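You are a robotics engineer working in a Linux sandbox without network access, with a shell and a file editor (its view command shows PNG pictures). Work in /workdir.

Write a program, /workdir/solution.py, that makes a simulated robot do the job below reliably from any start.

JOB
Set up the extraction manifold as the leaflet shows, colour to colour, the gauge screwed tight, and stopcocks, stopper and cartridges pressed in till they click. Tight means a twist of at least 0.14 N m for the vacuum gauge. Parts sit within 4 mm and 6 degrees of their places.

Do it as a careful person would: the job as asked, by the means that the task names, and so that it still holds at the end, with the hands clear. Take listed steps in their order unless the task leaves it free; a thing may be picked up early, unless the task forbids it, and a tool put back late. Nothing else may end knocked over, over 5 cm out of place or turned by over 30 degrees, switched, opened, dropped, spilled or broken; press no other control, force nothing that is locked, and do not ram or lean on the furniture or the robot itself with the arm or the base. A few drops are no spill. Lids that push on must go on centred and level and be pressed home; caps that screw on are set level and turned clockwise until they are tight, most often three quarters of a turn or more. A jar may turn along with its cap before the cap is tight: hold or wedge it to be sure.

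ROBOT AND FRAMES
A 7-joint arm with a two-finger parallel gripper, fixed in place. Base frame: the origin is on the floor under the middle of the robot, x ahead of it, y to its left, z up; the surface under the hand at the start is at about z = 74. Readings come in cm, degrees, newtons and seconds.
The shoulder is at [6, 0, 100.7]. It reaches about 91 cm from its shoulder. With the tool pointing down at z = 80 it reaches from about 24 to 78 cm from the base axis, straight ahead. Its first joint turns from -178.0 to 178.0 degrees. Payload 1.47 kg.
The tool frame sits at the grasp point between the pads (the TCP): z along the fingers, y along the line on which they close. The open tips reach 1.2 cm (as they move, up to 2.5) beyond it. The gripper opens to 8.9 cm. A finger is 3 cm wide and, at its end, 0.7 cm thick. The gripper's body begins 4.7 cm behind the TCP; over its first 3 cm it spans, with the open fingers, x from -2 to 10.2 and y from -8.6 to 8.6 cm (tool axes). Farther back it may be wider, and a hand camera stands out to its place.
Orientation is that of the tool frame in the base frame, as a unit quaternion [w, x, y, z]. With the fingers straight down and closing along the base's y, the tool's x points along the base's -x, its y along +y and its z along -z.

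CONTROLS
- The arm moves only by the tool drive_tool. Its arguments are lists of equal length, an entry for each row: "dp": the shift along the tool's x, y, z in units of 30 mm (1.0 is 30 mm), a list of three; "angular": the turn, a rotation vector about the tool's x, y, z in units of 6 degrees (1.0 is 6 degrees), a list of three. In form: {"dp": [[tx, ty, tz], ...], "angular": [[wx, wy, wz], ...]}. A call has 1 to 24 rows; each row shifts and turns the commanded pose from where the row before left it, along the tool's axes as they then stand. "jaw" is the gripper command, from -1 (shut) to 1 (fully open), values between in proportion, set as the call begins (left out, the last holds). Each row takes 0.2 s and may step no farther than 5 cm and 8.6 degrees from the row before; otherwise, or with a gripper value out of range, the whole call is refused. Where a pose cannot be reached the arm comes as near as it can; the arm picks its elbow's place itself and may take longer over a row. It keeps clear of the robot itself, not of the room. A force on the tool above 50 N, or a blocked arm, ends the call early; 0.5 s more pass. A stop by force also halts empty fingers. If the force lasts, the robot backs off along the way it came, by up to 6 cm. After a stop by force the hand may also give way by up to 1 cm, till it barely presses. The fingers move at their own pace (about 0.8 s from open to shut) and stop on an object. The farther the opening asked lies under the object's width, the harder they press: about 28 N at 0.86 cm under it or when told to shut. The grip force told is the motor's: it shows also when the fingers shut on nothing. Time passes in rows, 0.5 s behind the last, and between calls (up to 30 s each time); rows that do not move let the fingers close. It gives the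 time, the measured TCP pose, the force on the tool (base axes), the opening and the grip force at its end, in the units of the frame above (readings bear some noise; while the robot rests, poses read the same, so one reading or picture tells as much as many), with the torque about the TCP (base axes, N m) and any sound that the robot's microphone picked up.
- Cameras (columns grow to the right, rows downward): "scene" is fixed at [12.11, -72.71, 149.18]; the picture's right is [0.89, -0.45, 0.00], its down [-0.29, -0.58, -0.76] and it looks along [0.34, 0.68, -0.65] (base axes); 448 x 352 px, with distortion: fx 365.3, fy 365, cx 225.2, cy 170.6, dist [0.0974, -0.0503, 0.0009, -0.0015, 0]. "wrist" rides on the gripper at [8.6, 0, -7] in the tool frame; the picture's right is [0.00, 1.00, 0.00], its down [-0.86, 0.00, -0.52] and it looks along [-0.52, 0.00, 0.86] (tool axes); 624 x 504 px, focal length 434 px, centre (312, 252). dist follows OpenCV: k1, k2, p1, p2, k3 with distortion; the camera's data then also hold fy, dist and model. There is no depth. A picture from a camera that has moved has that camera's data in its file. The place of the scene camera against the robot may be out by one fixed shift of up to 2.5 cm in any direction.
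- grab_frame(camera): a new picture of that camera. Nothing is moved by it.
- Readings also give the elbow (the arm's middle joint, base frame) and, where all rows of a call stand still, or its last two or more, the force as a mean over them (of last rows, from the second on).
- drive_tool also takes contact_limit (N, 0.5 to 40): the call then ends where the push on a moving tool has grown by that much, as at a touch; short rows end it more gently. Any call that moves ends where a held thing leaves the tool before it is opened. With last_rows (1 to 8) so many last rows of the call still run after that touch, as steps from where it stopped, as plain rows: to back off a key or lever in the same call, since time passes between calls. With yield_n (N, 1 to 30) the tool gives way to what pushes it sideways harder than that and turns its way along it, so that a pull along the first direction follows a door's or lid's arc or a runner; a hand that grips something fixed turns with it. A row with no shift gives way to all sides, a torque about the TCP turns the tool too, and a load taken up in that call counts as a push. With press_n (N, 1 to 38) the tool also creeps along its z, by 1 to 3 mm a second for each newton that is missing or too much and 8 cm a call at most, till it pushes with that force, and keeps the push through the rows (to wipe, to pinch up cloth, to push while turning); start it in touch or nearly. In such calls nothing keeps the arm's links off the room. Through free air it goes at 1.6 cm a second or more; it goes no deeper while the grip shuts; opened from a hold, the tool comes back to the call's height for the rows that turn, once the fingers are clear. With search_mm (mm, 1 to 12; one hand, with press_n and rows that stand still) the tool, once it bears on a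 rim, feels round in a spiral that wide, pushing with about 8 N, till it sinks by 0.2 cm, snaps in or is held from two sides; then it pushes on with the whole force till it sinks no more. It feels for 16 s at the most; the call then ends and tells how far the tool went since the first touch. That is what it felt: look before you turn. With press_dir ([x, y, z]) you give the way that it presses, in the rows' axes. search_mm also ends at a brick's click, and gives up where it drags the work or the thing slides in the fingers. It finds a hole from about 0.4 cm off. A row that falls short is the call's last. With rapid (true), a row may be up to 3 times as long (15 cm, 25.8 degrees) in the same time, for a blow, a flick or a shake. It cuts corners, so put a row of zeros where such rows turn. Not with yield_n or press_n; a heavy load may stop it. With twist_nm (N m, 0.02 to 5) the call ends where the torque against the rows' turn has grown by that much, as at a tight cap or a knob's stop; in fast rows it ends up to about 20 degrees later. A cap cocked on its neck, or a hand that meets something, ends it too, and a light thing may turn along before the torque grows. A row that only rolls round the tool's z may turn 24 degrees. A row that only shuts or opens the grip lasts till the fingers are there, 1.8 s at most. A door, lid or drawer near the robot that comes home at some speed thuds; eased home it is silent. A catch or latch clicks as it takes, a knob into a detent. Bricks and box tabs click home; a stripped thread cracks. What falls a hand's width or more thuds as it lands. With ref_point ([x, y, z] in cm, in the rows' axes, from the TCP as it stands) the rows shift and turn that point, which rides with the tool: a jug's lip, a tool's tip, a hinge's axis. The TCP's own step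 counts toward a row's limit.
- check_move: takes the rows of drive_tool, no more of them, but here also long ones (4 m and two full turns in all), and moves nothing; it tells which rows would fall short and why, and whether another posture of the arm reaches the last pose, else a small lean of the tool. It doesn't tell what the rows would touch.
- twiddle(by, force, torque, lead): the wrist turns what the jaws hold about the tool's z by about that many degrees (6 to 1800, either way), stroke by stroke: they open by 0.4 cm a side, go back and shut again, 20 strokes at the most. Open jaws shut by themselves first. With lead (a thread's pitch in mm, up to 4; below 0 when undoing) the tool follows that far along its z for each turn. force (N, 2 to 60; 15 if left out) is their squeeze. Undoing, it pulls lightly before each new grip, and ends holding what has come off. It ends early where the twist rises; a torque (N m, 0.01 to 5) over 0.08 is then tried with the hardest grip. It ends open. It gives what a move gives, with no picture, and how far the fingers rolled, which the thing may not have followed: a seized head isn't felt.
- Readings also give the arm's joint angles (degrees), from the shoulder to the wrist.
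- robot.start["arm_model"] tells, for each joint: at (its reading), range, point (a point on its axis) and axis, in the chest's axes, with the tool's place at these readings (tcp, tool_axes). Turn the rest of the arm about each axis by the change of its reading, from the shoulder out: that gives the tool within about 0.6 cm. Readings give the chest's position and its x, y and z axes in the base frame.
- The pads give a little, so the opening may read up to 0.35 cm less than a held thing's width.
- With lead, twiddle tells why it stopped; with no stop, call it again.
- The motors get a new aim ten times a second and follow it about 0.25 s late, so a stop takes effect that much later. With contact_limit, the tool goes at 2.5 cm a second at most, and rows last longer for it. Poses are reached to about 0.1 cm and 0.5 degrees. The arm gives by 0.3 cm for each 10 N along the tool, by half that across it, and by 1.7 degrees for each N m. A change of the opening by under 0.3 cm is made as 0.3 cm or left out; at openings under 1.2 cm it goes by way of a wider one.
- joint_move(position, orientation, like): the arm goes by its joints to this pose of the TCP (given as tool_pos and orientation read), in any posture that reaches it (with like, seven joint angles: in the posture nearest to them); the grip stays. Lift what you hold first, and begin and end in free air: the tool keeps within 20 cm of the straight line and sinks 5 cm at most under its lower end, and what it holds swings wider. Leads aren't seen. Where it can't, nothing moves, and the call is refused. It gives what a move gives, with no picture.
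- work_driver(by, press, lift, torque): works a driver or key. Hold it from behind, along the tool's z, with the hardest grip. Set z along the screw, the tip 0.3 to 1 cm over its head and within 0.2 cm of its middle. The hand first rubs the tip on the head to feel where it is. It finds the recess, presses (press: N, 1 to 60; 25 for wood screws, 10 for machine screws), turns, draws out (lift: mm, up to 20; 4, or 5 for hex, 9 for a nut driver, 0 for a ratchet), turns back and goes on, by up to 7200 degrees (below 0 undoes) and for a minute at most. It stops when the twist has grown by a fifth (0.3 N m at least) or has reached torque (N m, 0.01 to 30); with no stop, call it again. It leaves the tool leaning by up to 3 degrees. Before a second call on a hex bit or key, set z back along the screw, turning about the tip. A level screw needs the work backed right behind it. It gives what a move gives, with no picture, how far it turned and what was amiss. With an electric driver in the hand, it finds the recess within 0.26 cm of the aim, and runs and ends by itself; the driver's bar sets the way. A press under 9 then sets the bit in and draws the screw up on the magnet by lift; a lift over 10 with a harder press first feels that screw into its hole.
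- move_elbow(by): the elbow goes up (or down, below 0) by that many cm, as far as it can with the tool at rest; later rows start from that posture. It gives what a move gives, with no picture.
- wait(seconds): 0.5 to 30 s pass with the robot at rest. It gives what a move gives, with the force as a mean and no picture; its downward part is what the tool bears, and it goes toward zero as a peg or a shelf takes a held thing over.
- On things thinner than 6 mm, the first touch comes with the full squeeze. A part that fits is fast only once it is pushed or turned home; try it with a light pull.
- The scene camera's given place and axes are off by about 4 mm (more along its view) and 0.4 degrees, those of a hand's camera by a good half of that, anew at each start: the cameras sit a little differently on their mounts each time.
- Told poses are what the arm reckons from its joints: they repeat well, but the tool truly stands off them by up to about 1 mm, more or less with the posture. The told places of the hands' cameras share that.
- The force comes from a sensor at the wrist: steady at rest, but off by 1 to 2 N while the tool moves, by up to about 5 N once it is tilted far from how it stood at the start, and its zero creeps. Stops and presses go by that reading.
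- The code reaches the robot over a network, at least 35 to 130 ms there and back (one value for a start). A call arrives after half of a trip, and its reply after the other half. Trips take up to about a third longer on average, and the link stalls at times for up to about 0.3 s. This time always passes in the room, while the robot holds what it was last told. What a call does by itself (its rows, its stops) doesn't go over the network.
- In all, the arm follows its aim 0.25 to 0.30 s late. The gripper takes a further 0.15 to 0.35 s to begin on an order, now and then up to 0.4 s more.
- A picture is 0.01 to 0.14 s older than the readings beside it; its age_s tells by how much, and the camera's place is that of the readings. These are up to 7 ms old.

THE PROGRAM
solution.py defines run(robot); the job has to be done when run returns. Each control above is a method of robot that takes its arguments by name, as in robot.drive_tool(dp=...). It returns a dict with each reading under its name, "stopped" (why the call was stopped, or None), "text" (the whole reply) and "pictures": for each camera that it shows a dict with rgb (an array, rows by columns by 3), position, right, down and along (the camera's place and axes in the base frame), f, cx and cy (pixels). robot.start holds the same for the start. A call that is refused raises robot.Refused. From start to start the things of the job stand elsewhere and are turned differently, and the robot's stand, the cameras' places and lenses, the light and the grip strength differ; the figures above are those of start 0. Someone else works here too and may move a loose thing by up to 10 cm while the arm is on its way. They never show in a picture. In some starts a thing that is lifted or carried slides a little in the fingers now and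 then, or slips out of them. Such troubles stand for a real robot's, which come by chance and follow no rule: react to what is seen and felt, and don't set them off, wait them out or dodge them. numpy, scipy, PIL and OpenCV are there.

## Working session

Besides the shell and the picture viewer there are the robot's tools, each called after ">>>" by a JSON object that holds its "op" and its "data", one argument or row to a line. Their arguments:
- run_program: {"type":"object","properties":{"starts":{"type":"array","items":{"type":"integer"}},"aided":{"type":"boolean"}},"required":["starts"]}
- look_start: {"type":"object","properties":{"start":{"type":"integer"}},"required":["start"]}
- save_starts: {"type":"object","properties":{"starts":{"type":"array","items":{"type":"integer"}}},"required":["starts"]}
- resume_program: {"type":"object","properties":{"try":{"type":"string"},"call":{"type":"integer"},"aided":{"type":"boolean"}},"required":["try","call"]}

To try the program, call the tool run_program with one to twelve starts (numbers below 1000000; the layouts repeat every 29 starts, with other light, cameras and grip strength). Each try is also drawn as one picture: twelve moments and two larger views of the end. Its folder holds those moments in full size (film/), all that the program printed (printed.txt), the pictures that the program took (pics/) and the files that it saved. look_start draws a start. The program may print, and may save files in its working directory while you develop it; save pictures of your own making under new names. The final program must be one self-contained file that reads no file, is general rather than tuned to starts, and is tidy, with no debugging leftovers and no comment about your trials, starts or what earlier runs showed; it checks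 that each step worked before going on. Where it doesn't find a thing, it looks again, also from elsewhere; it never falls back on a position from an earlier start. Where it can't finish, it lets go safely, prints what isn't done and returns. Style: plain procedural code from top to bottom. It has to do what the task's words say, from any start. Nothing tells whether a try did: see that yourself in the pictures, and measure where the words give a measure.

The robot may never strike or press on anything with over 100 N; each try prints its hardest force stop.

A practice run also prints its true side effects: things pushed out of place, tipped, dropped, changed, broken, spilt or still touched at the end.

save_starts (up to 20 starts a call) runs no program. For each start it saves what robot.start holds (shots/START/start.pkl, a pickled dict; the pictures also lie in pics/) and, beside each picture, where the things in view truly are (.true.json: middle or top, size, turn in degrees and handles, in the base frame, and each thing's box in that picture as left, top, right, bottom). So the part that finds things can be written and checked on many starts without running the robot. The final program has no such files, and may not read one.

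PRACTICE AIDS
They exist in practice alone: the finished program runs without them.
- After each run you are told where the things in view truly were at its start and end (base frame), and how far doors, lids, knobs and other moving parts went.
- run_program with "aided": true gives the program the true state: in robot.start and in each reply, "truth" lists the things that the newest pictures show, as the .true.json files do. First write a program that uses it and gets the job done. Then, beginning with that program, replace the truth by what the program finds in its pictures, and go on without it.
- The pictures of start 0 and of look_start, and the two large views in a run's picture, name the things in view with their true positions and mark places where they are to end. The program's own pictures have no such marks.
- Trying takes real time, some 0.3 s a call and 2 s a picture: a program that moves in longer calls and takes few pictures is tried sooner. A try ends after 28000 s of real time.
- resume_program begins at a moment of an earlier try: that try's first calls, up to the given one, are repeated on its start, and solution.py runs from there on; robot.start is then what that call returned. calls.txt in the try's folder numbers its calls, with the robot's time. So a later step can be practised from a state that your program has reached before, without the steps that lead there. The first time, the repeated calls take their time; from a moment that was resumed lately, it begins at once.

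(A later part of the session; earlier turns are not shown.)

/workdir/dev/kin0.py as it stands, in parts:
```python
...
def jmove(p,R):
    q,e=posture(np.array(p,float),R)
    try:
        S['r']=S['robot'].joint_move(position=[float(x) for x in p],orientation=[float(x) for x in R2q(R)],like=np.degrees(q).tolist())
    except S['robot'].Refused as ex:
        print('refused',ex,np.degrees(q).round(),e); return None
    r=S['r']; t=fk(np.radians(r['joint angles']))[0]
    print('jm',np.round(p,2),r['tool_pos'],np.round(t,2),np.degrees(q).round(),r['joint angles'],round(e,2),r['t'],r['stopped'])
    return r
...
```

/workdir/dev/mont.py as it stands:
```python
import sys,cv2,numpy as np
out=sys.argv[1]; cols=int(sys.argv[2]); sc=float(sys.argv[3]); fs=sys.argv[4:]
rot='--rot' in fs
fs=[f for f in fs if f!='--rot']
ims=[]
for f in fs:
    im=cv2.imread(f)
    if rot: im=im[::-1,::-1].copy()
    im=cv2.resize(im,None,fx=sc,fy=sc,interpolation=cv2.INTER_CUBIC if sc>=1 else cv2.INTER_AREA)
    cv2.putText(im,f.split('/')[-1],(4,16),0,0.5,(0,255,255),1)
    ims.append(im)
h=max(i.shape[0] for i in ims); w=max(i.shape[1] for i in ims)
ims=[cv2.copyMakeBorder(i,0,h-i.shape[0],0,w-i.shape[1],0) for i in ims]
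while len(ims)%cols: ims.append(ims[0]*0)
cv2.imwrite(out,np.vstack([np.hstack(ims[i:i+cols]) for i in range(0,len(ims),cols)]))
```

View /workdir/v/a.png

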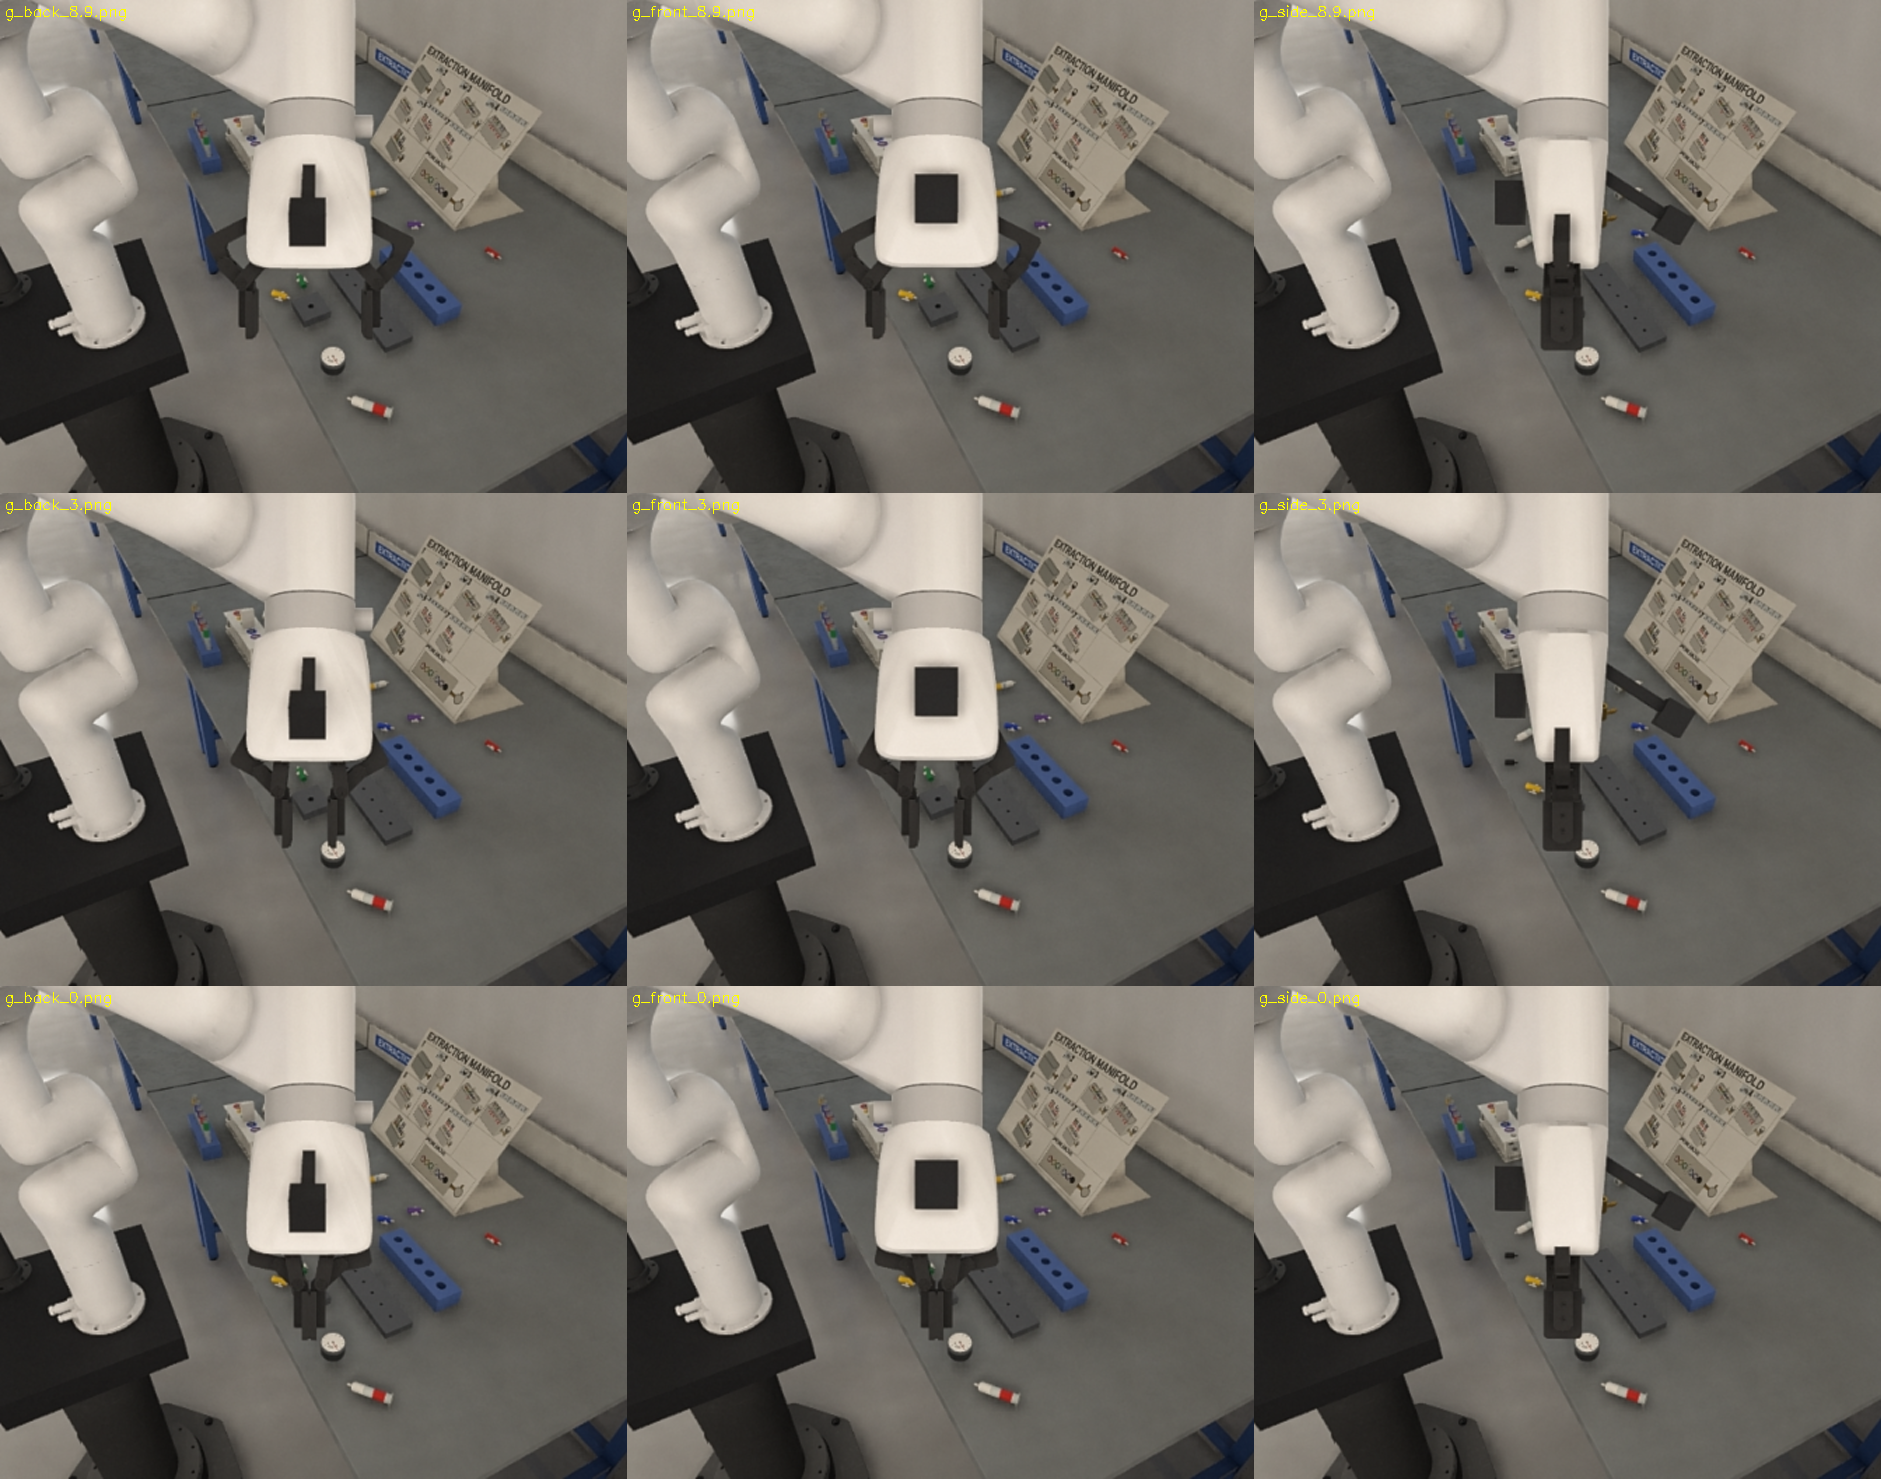

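View /workdir/v/b.png

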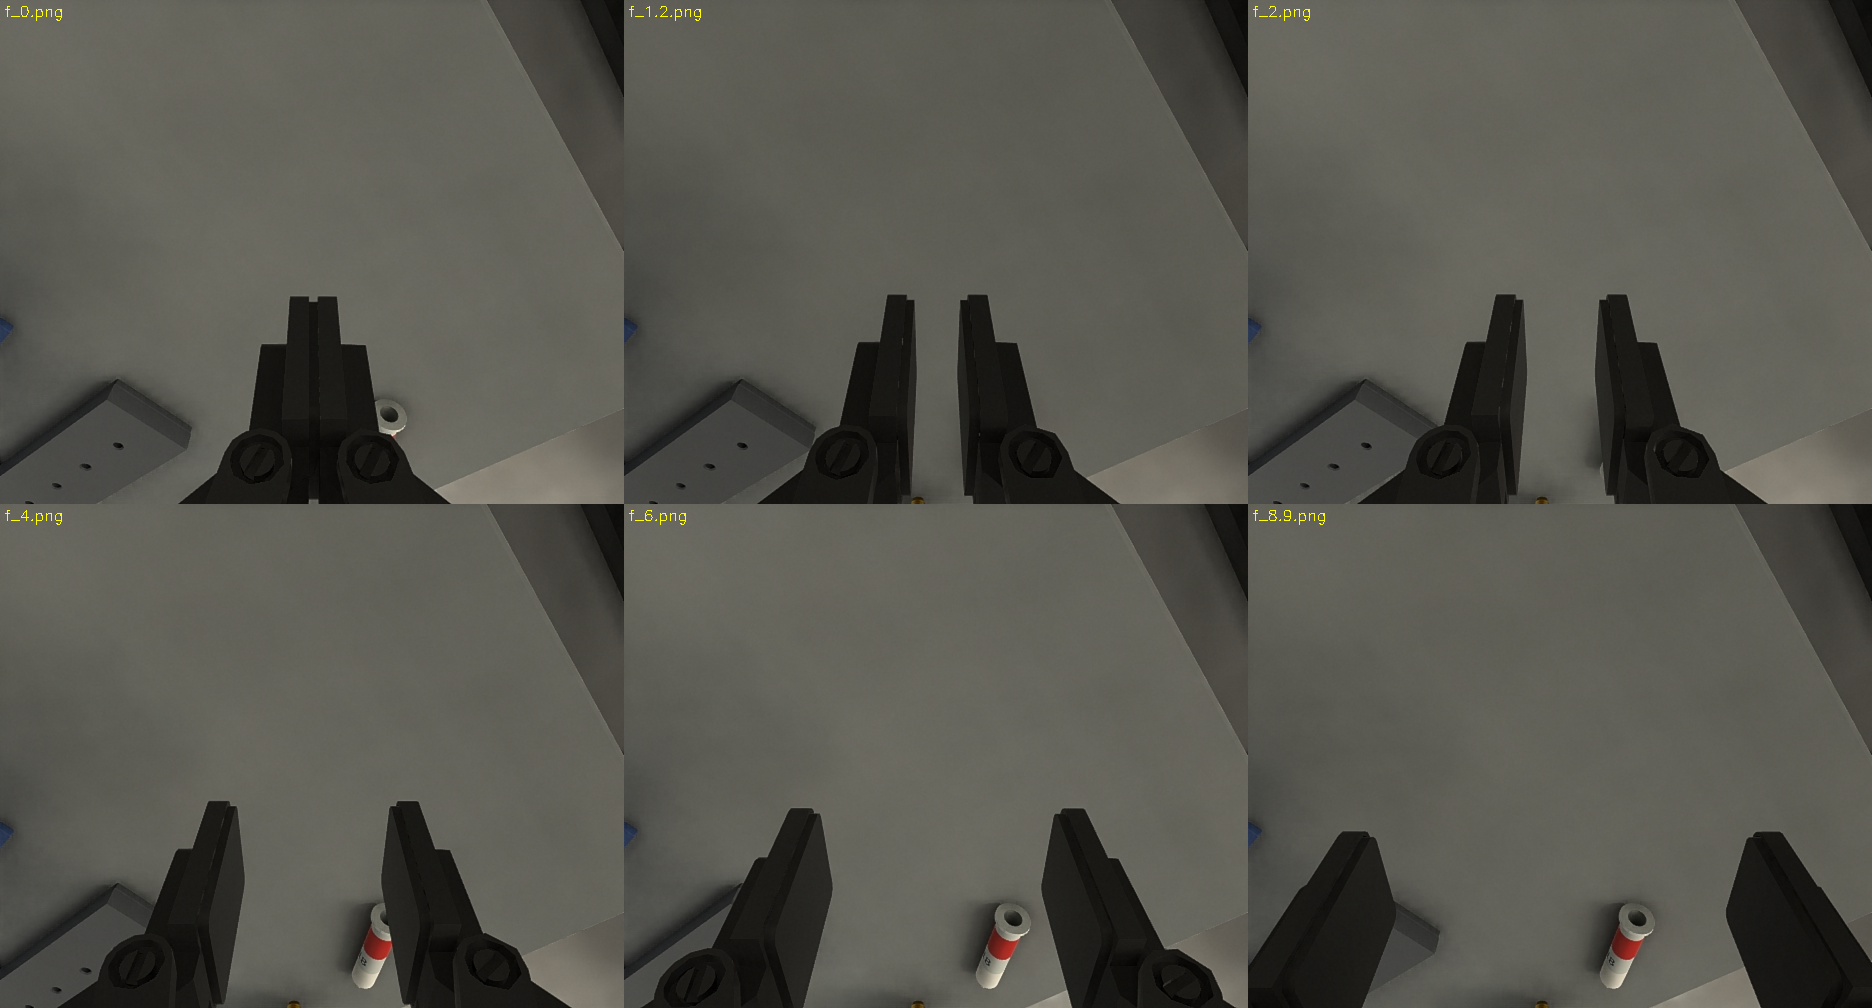

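```bash
cd /workdir; R=runs/004_start0; python3 dev/mont.py v/a.png 3 1.05 $R/tank{5,6,7,8,10}.png $R/port{11,13,14}.png $R/lid21.png; python3 dev/mont.py v/b.png 3 1.05 $R/rack*.png $R/tubes{25,26,28}.png $R/hold{0,1}.png
```

```text
(no output)
```

View /workdir/v/a.png

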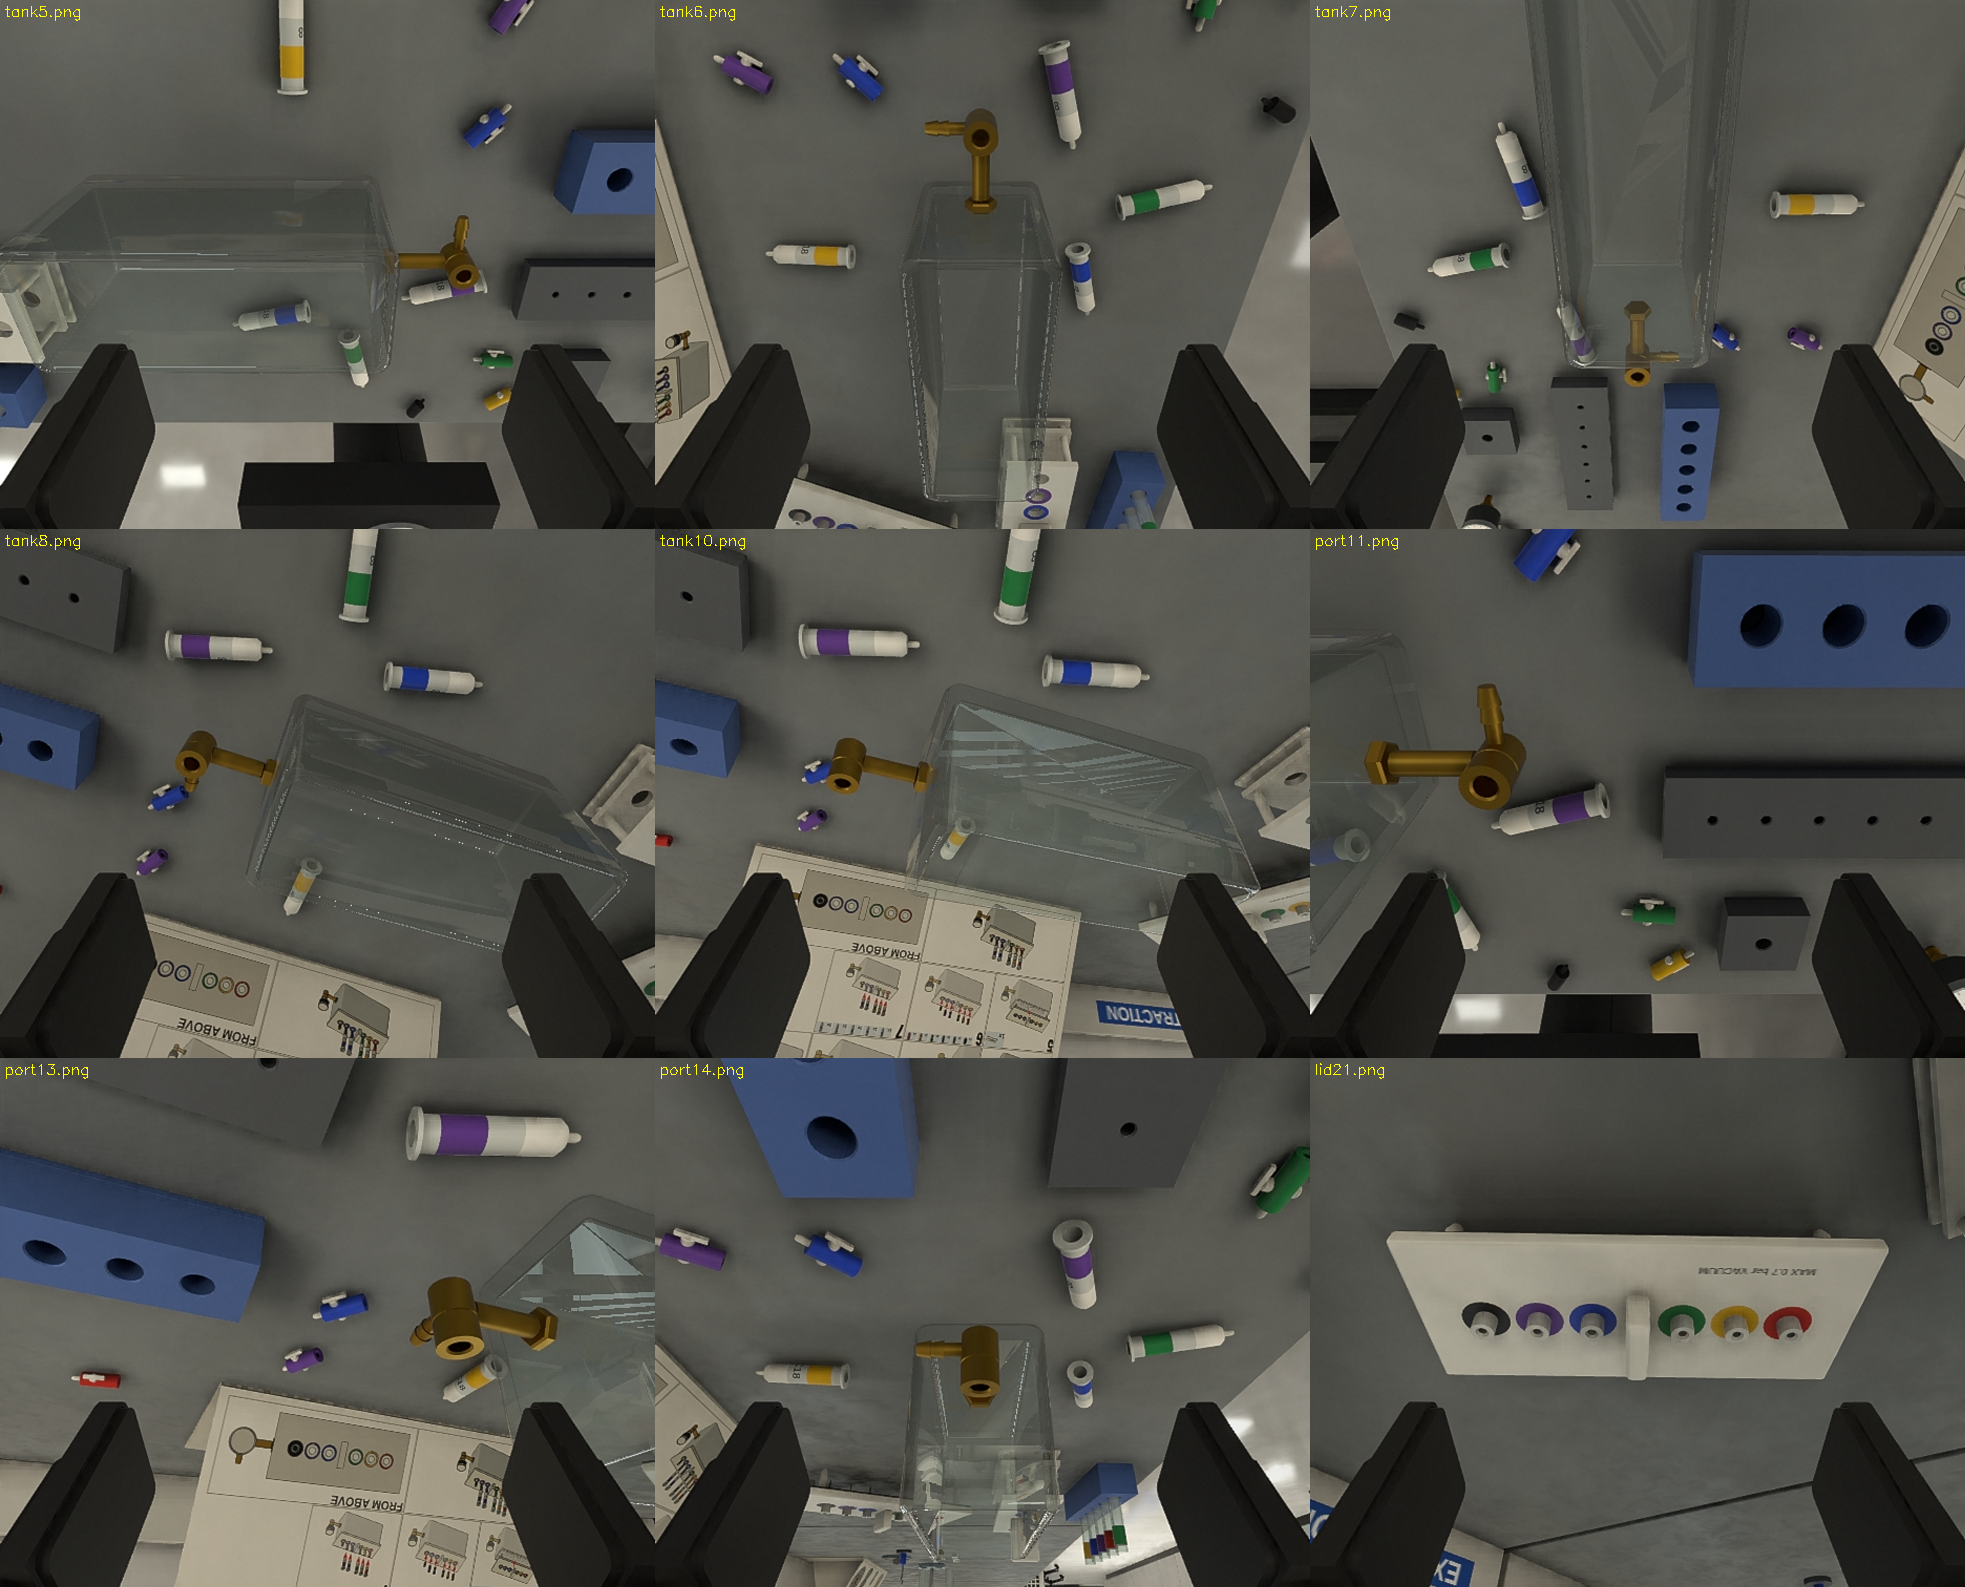

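View /workdir/v/b.png

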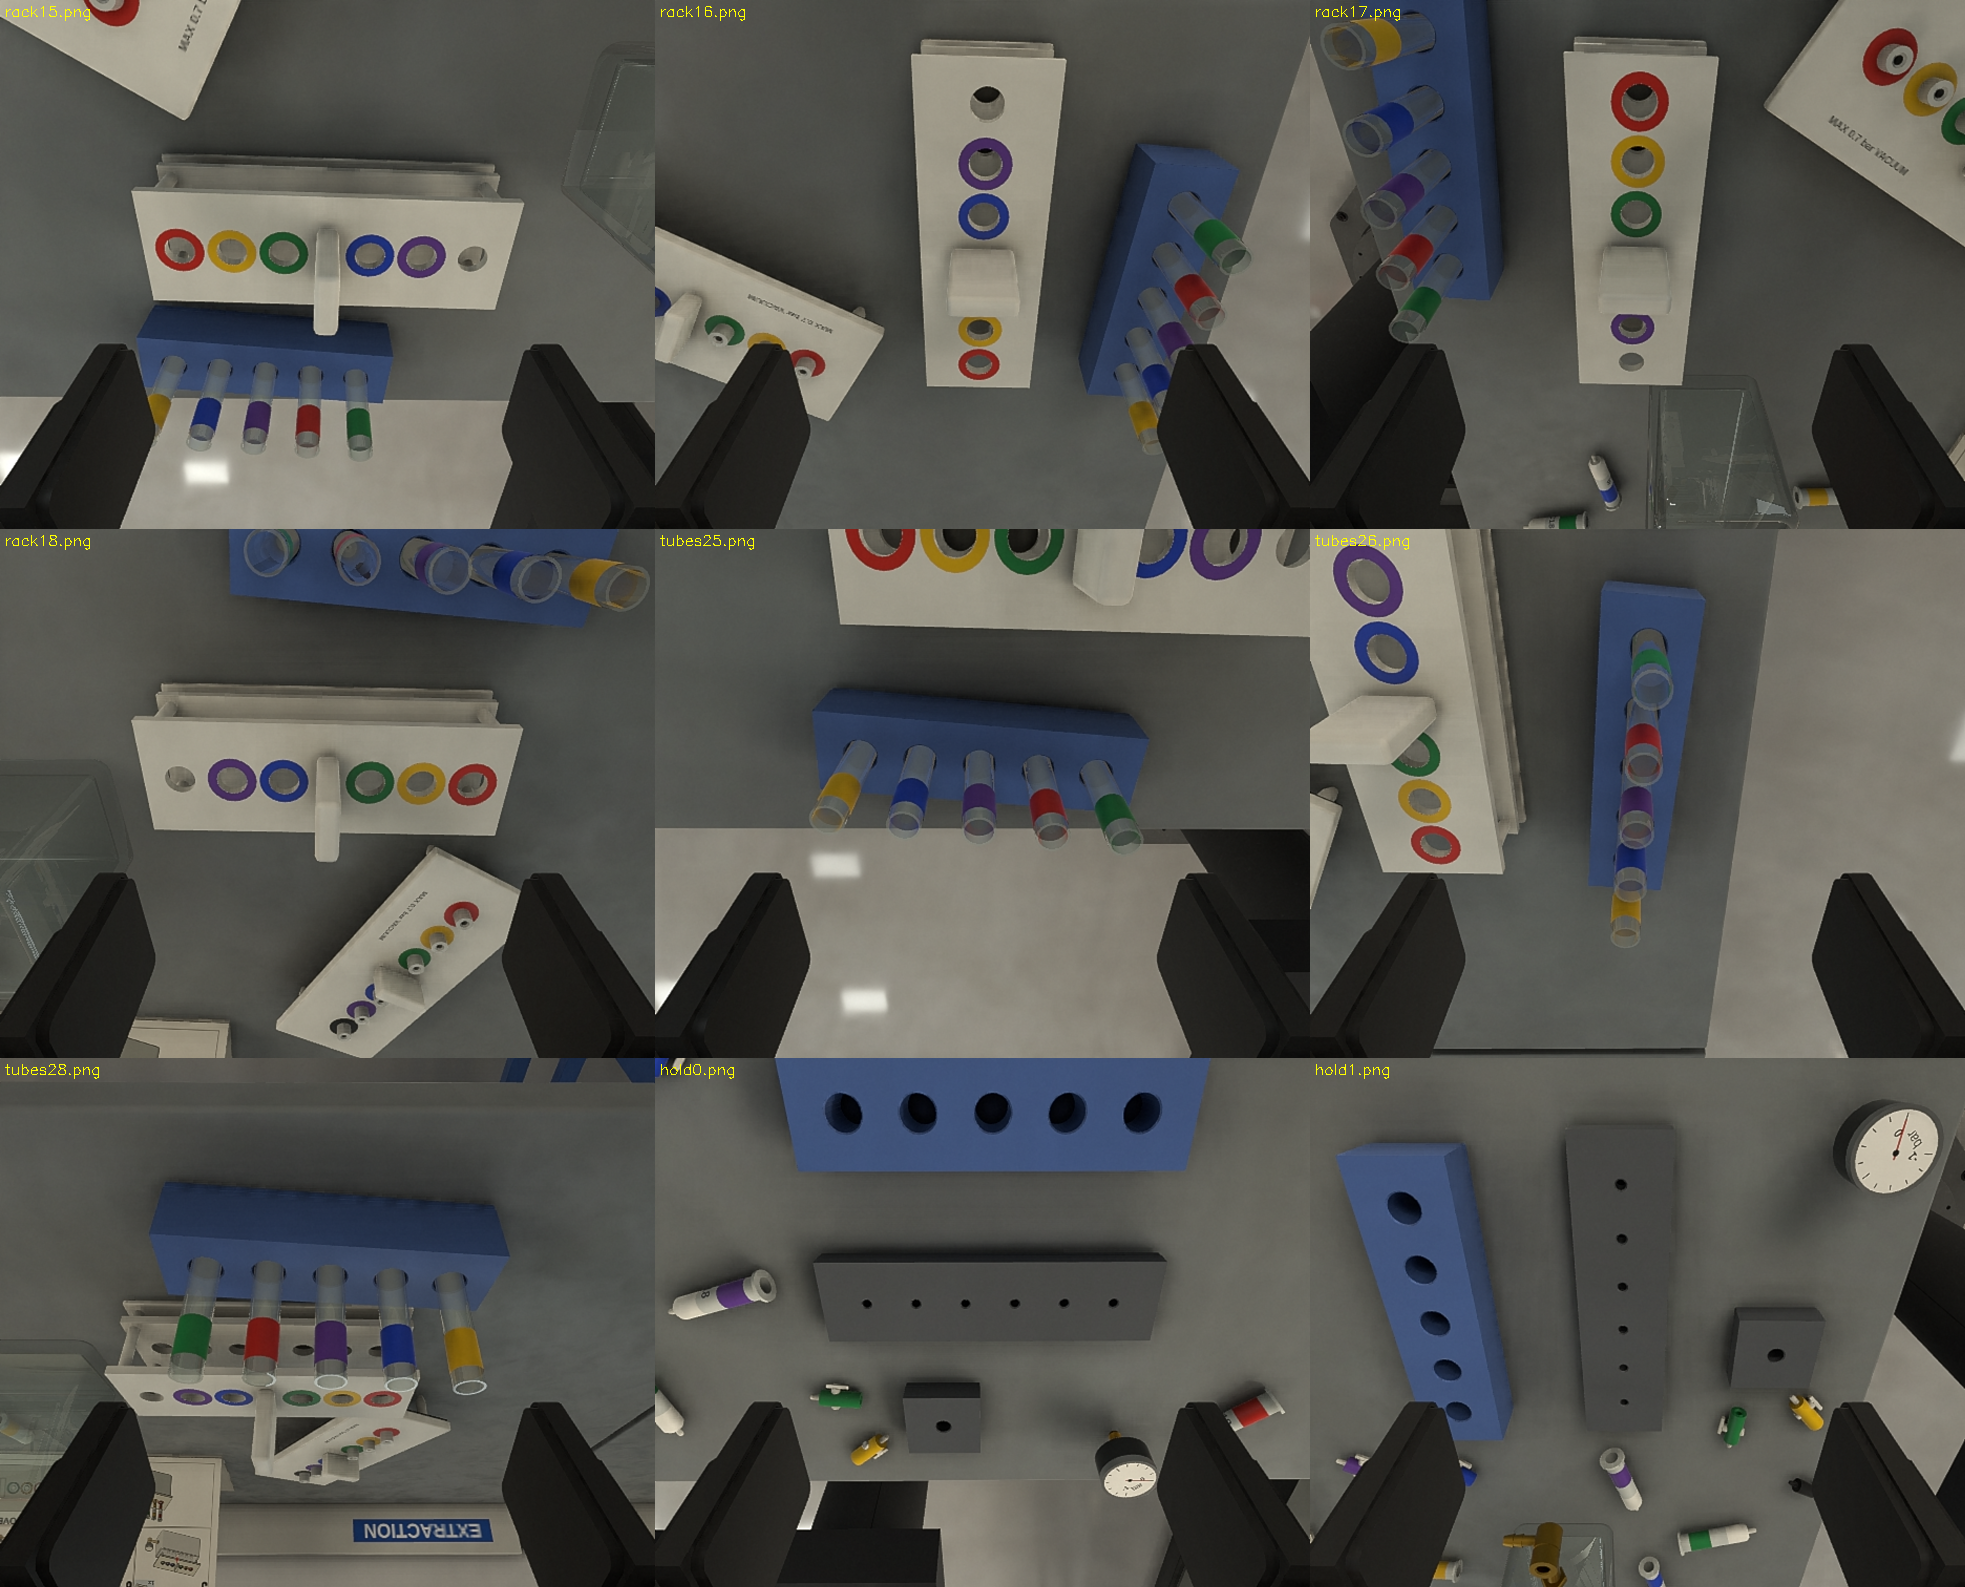

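```bash
cd /workdir; cat > dev/geo.py <<'EOF'
import numpy as np, cv2, pickle, glob
from scipy.spatial.transform import Rotation as Rot
from scipy.optimize import least_squares
from scipy.ndimage import map_coordinates
def load(f):
    r=pickle.load(open(f,'rb')); p=r['pictures']['wrist']
    R=np.array([p['right'],p['down'],p['along']]).T; u,_,vt=np.linalg.svd(R); 
    return dict(rgb=p['rgb'],c=np.array(p['position']),R=u@vt,f=p['f'],state=r.get('state'),name=f.split('/')[-1][:-4])
def corr(v,d): return v['c']+v['R']@d[:3], v['R']@Rot.from_rotvec(d[3:6]).as_matrix()
CC=np.array([311.5,251.5])
def proj(v,P,d=np.zeros(6)):
    c,R=corr(v,d); q=(np.asarray(P,float)-c)@R
    return q[...,:2]/q[...,2:]*v['f']+CC
def back(v,uv,z,d=np.zeros(6)):
    c,R=corr(v,d); uv=np.asarray(uv,float); r=np.concatenate([(uv-CC)/v['f'],np.ones(uv.shape[:-1]+(1,))],-1)@R.T
    return c+r*((z-c[2])/r[...,2:])
def tri(vs,uvs,d=np.zeros(6)):
    A=np.zeros((3,3));b=np.zeros(3)
    for v,uv in zip(vs,uvs):
        c,R=corr(v,d); r=R@np.r_[(np.array(uv)-CC)/v['f'],1]; r/=np.linalg.norm(r)
        M=np.eye(3)-np.outer(r,r);A+=M;b+=M@c
    return np.linalg.solve(A,b)
def circle(v,ch,P,r,w,sign,d=np.zeros(6),it=3):
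    P=np.array(P,float);a=np.linspace(0,2*np.pi,48,endpoint=False);U=np.c_[np.cos(a),np.sin(a),0*a]
    for k in range(it):
        s=np.linspace(-w,w,41);uv=proj(v,P+U[:,None]*(r+s)[None,:,None],d)
        g=map_coordinates(ch,[uv[...,1],uv[...,0]],order=3,mode='nearest')
        dg=np.gradient(g,axis=1)*sign; from scipy.ndimage import gaussian_filter1d as gf; dg=gf(dg,1.5,axis=1)
        i=dg[:,1:-1].argmax(1)+1;n=np.arange(48);y0,y1,y2=dg[n,i-1],dg[n,i],dg[n,i+1]
        e=s[i]+(s[1]-s[0])*np.clip(0.5*(y0-y2)/(y0-2*y1+y2-1e-9),-1,1)
        A=np.c_[U[:,:2],np.ones(48)];W=np.ones(48)
        for j in range(8):
            x=np.linalg.lstsq(A*W[:,None],e*W,rcond=None)[0];res=e-A@x;W=1/np.sqrt(1+(res/0.02)**2)
        P[:2]+=x[:2];r+=x[2];w=max(w*0.6,0.1)
    return P,r,np.median(abs(res))
def ortho(v,c,z,sx,sy,res,yaw=0,d=np.zeros(6)):
    u=np.arange(-sx/2,sx/2,res);w=np.arange(-sy/2,sy/2,res);U,W=np.meshgrid(u,-w);ca,sa=np.cos(np.radians(yaw)),np.sin(np.radians(yaw))
    P=np.stack([c[0]+U*ca-W*sa,c[1]+U*sa+W*ca,U*0+z],-1);uv=proj(v,P,d).astype(np.float32)
    return cv2.remap(v['rgb'],uv[...,0],uv[...,1],cv2.INTER_CUBIC)
EOF
cat > dev/cal1.py <<'EOF'
from geo import *
V={v['name']:v for v in map(load,[f for f in glob.glob('../runs/004_start0/*.pkl') if '/g_' not in f])}
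k=1/1.05
def uv(x,y,col,row): return np.array([(x-655*col)*k,(y-529*row)*k])
h0=[uv(x,1303,1,2) for x in (867,916,965,1015,1064,1113)]; h1=[uv(x,y,2,2) for x,y in ((1624,1402),(1623,1367),(1623,1329),(1622,1286),(1621,1238),(1621,1184))]
pts={}
for i in range(6): pts[f's{i}']=(tri([V['hold0'],V['hold1']],[h0[i],h1[i]]),0.27,'g',1)
pts['gh']=(tri([V['hold0'],V['hold1']],[uv(943,1426,1,2),uv(1776,1355,2,2)]),0.55,'g',1)
for i,(a,b) in enumerate(zip((843,918,993,1067,1142),((1458,1411),(1447,1370),(1435,1323),(1421,1269),(1404,1208)))):
    pts[f'c{i}']=(tri([V['hold0'],V['hold1']],[uv(a,1113,1,2),uv(*b,2,2)]),0.85,'b',1)
for i,(a,b) in enumerate(zip(((180,250),(231,251),(283,253),(369,255),(421,257)),((472,784),(421,783),(370,782),(284,780),(232,779)))):
    pts[f'r{i}']=(tri([V['rack15'],V['rack18']],[uv(*a,0,0),uv(*b,0,1)]),1.35,'sat',-1)
pts['brass']=(tri([V['port11'],V['tank6']],[uv(1485,787,2,1),uv(980,137,1,0)]),0.5,'g',1)
for n,p in pts.items(): print(n,p[0].round(2))
d=np.zeros(6)
for rep in range(3):
    obs=[]
    for vn,v in V.items():
        if vn.startswith('f_'): continue
        f=v['rgb'].astype(float);ch={'g':f.mean(2),'b':f[...,2],'sat':255-f.min(2)}
        for n,(P,r,c,s) in pts.items():
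            if n[0]=='r' and not vn.startswith('rack'): continue
            u=proj(v,P,d);cc,R=corr(v,d);ray=(P-cc)/np.linalg.norm(P-cc)
            if not(30<u[0]<594 and 25<u[1]<(315 if abs(u[0]-312)>120 else 470)) or ray[2]>-0.6: continue
            Q,r2,e=circle(v,ch[c],P,r,0.35 if rep==0 else 0.2,s,d)
            if e<0.02 and abs(r2-r)<0.15 and np.linalg.norm(Q-P)<0.6: obs.append((vn,n,proj(v,Q,d),r2))
    names=list(pts)
    def res(x): return np.concatenate([proj(V[vn],x[6+3*names.index(n):][:3],x[:6])-u for vn,n,u,_ in obs]+[x[:3]/0.5*0.3,x[3:6]/0.01*0.3,(x[6:]-np.concatenate([pts[n][0] for n in names]))*0.01])
    o=least_squares(res,np.r_[d,np.concatenate([pts[n][0] for n in names])],loss='soft_l1',f_scale=0.7);d=o.x[:6]
    for i,n in enumerate(names): pts[n]=(o.x[6+3*i:9+3*i],)+pts[n][1:]
    print(len(obs),d[:3].round(3),np.degrees(d[3:]).round(3),np.median(abs(o.fun)))
r=o.fun[:2*len(obs)].reshape(-1,2)
for vn in sorted(V):
    m=[i for i,ob in enumerate(obs) if ob[0]==vn]
    if m: print(vn,len(m),np.median(r[m],0).round(2),r[m].std(0).round(2))
for n in names: print(n,pts[n][0].round(3),np.round(np.median([ob[3] for ob in obs if ob[1]==n]),3),sum(ob[1]==n for ob in obs))
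np.save('d0.npy',d)
v=V['hold0'];s=v['state'];q=s['orientation'];Rt=Rot.from_quat(q[1:]+q[:1]).as_matrix()
print(np.mean([ (Rot.from_quat(v['state']['orientation'][1:]+v['state']['orientation'][:1]).as_matrix().T@np.c_[v['R'],v['c']-v['state']['tool_pos']]) for v in V.values()],0).round(4))
EOF
cd dev; python3 cal1.py
```

```text
s0 [ 51.14 -10.48  75.53]
s1 [ 51.14 -13.71  75.51]
s2 [ 51.1  -16.92  75.48]
s3 [ 51.11 -20.21  75.52]
s4 [ 51.11 -23.45  75.51]
s5 [ 51.06 -26.68  75.47]
gh [ 40.45 -14.98  75.78]
c0 [ 62.79 -11.32  77.51]
c1 [ 62.78 -14.98  77.53]
c2 [ 62.75 -18.62  77.49]
c3 [ 62.74 -22.26  77.41]
c4 [ 62.73 -25.91  77.49]
r0 [51.25 53.23 79.98]
r1 [51.19 50.22 79.95]
r2 [51.09 47.16 79.98]
r3 [50.97 42.06 79.92]
r4 [50.87 38.99 79.95]
brass [57.15  0.18 81.96]
92 [-0.101  0.078  0.275] [ 0.007  0.257 -0.053] 0.080423826972293
92 [-0.101  0.077  0.275] [ 0.006  0.258 -0.054] 0.08051211227021327
92 [-0.101  0.077  0.275] [ 0.006  0.258 -0.054] 0.0805155237171391
hold0 12 [-0.13  0.08] [0.16 0.17]
hold1 11 [ 0.09 -0.3 ] [0.09 0.11]
hold2 11 [0.11 0.06] [0.11 0.33]
hold3 11 [0.11 0.1 ] [0.08 0.15]
port11 10 [0.05 0.07] [0.28 0.11]
port12 4 [-0.11 -0.26] [0.46 0.15]
port14 2 [0.05 0.11] [0.06 0.04]
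rack15 5 [-0.04  0.19] [0.11 0.07]
rack16 4 [-0.14 -0.13] [0.03 0.03]
rack17 4 [ 0.15 -0.04] [0.05 0.02]
rack18 5 [-0.08 -0.07] [0.14 0.02]
tank10 2 [-0.08 -0.26] [0.04 0.02]
tank5 4 [0.01 0.05] [0.06 0.1 ]
tank6 1 [-0.07  0.75] [0. 0.]
tank7 3 [-0.11  0.11] [0.06 0.05]
tank8 3 [0.1  0.07] [0.03 0.15]
s0 [ 51.078 -10.552  75.603] 0.287 11
s1 [ 51.084 -13.75   75.6  ] 0.282 8
s2 [ 51.086 -16.956  75.601] 0.28 5
s3 [ 51.086 -20.173  75.62 ] 0.287 5
s4 [ 51.078 -23.381  75.634] 0.292 5
s5 [ 51.08  -26.575  75.634] 0.286 4
gh [ 40.571 -15.053  75.895] 0.556 5
c0 [ 62.597 -11.355  77.526] 0.875 8
c1 [ 62.598 -14.955  77.53 ] 0.876 5
c2 [ 62.596 -18.56   77.534] 0.875 5
c3 [ 62.593 -22.168  77.538] 0.873 4
c4 [ 62.592 -25.764  77.549] 0.876 2
r0 [51.244 53.1   80.203] 1.408 4
r1 [51.172 50.095 80.2  ] 1.41 4
r2 [51.102 47.09  80.193] 1.411 3
r3 [50.978 42.088 80.197] 1.409 3
r4 [50.902 39.083 80.195] 1.408 4
brass [57.097  0.254 81.993] 0.518 7
[[-5.0000e-04 -8.5590e-01 -5.1720e-01  8.5945e+00]
 [ 1.0000e+00 -3.0000e-04 -6.0000e-04 -8.9000e-03]
 [ 4.0000e-04 -5.1720e-01  8.5590e-01 -7.0987e+00]]
```

```bash
cd /workdir/dev; cat >> geo.py <<'EOF'
def grid(im,sx,sy,res,step=1.0):
    im=im.copy();h,w=im.shape[:2]
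    for x in np.arange(-int(sx/2/step)*step,sx/2,step):
        c=int(round((x+sx/2)/res));cv2.line(im,(c,0),(c,8),(0,255,255),1);cv2.line(im,(c,h-8),(c,h),(0,255,255),1);cv2.putText(im,f'{x:g}',(c-6,20),0,0.35,(0,255,255),1)
        for y in np.arange(-int(sy/2/step)*step,sy/2,step):
            r=int(round((sy/2-y)/res));im[max(r-1,0):r+1,max(c-1,0):c+1]=(0,255,255)
    for y in np.arange(-int(sy/2/step)*step,sy/2,step):
        r=int(round((sy/2-y)/res));cv2.line(im,(0,r),(8,r),(0,255,255),1);cv2.putText(im,f'{y:g}',(10,r+4),0,0.35,(0,255,255),1)
    return im
def tile(ims,cols):
    h=max(i.shape[0] for i in ims); w=max(i.shape[1] for i in ims)
    ims=[cv2.copyMakeBorder(i,0,h-i.shape[0],0,w-i.shape[1],0) for i in ims]
    while len(ims)%cols: ims.append(ims[0]*0)
    return np.vstack([np.hstack(ims[i:i+cols]) for i in range(0,len(ims),cols)])
def save(im,n='a',g=1.0): cv2.imwrite(f'/workdir/v/{n}.png',np.clip(im[...,::-1]*g,0,255).astype(np.uint8))
def plane(v,c,ex,ey,sx,sy,res,d=np.zeros(6)):
    u=np.arange(-sx/2,sx/2,res);w=np.arange(-sy/2,sy/2,res);U,W=np.meshgrid(u,-w)
    P=np.array(c)+U[...,None]*np.array(ex)+W[...,None]*np.array(ey);uv=proj(v,P,d).astype(np.float32)
    return cv2.remap(v['rgb'],uv[...,0],uv[...,1],cv2.INTER_CUBIC)
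def axial(v,c,ax,sx,sy,res,d=np.zeros(6)):
    ax=np.array(ax,float);ax/=np.linalg.norm(ax);ey=np.cross(corr(v,d)[0]-np.array(c),ax);ey/=np.linalg.norm(ey)
    return grid(plane(v,c,ax,ey,sx,sy,res,d),sx,sy,res,0.5)
EOF
cat > m1.py <<'EOF'
from geo import *
d=np.load('d0.npy')
V={v['name']:v for v in map(load,[f for f in glob.glob('../runs/004_start0/*.pkl')+glob.glob('../runs/003_start0/*.pkl') if '/g_' not in f])}
def a(y): return [np.cos(np.radians(y)),np.sin(np.radians(y)),0]
ims=[axial(V['sc'],[36.8,-9.0,74.6],a(-49),5,3.5,.008,d),axial(V['sc'],[42.4,-6.8,74.6],a(84),5,3.5,.008,d),axial(V['sc'],back(V['sc'],[(1838-998)/1.6,243/1.6],74.6,d),a(-35),5,3.5,.008,d),
 axial(V['tank5'],[65.6,-2.2,74.6],a(-43),5,3.5,.008,d),axial(V['port14'],[65.6,-2.2,74.6],a(-43),5,3.5,.008,d),axial(V['port'],[73.5,-2.4,74.6],a(-30),5,3.5,.008,d)]
im2=[axial(V['port13'],back(V['port13'],[492/1.05,(1135-1058)/1.05],74.9,d),a(109),8.5,3,.009,d),axial(V['tank8'],[47.9,15.3,74.9],a(104),8.5,3,.009,d)]
g=tri([V['hold0'],V['hold1'],V['gauge']],[[(1129-655)/1.05,(1480-1058)/1.05],[(1896-1310)/1.05,(1153-1058)/1.05],[416/1.6,457/1.6]],d);print('gauge top',g)
im3=[axial(V[n],g-[0,0,2.3],[0,0,-1],7,5,.011,d) for n in ('hold0','tank7','gauge')]
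save(tile([tile(ims,3)],1),'a',1.4);save(np.vstack([tile(im2,2)[:,:1880],tile(im3,3)[:,:1880]]),'b',1.4)
import pickle
for s in range(15):
    r=pickle.load(open(f'../shots/{s}/start.pkl','rb'));p=r['pictures']['wrist'];q=r['orientation'];Rt=Rot.from_quat(q[1:]+q[:1]).as_matrix()
    g=p['rgb'].mean(2)<45
    top=[np.argmax(g[300:,c0:c1].sum(1)>8)+300 for c0,c1 in ((60,160),(470,570))]
    print(s,(Rt.T@(p['position']-r['tool_pos'])).round(2),(Rt.T@p['along']).round(3),top)
EOF
python3 m1.py
```

```text
gauge top [ 37.87249921 -28.92253602  78.84612322]
0 [ 8.51 -0.08 -7.11] [-0.518  0.     0.855] [np.int64(328), np.int64(328)]
1 [ 8.53 -0.11 -7.13] [-0.516  0.001  0.857] [np.int64(307), np.int64(337)]
2 [ 8.5  -0.11 -7.09] [-0.517 -0.     0.856] [np.int64(335), np.int64(336)]
3 [ 8.64  0.05 -7.12] [-0.516 -0.     0.856] [np.int64(328), np.int64(300)]
4 [ 8.65  0.01 -7.09] [-0.519 -0.001  0.855] [np.int64(302), np.int64(320)]
5 [ 8.66 -0.06 -7.06] [-0.518 -0.     0.856] [np.int64(328), np.int64(329)]
6 [ 8.71  0.01 -7.15] [-0.516 -0.001  0.856] [np.int64(321), np.int64(300)]
7 [ 8.55 -0.09 -7.1 ] [-0.517 -0.     0.856] [np.int64(331), np.int64(330)]
8 [ 8.46 -0.05 -7.11] [-0.516  0.001  0.856] [np.int64(330), np.int64(302)]
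9 [ 8.67  0.01 -7.12] [-0.516  0.     0.856] [np.int64(329), np.int64(329)]
10 [ 8.57 -0.11 -7.08] [-0.516 -0.001  0.856] [np.int64(334), np.int64(335)]
11 [ 8.51  0.1  -7.11] [-0.518 -0.001  0.855] [np.int64(341), np.int64(313)]
12 [ 8.49 -0.04 -7.11] [-0.517 -0.002  0.856] [np.int64(300), np.int64(300)]
13 [ 8.54 -0.07 -7.09] [-0.518 -0.     0.855] [np.int64(329), np.int64(330)]
14 [ 8.55  0.07 -7.1 ] [-0.517  0.     0.856] [np.int64(328), np.int64(328)]
```

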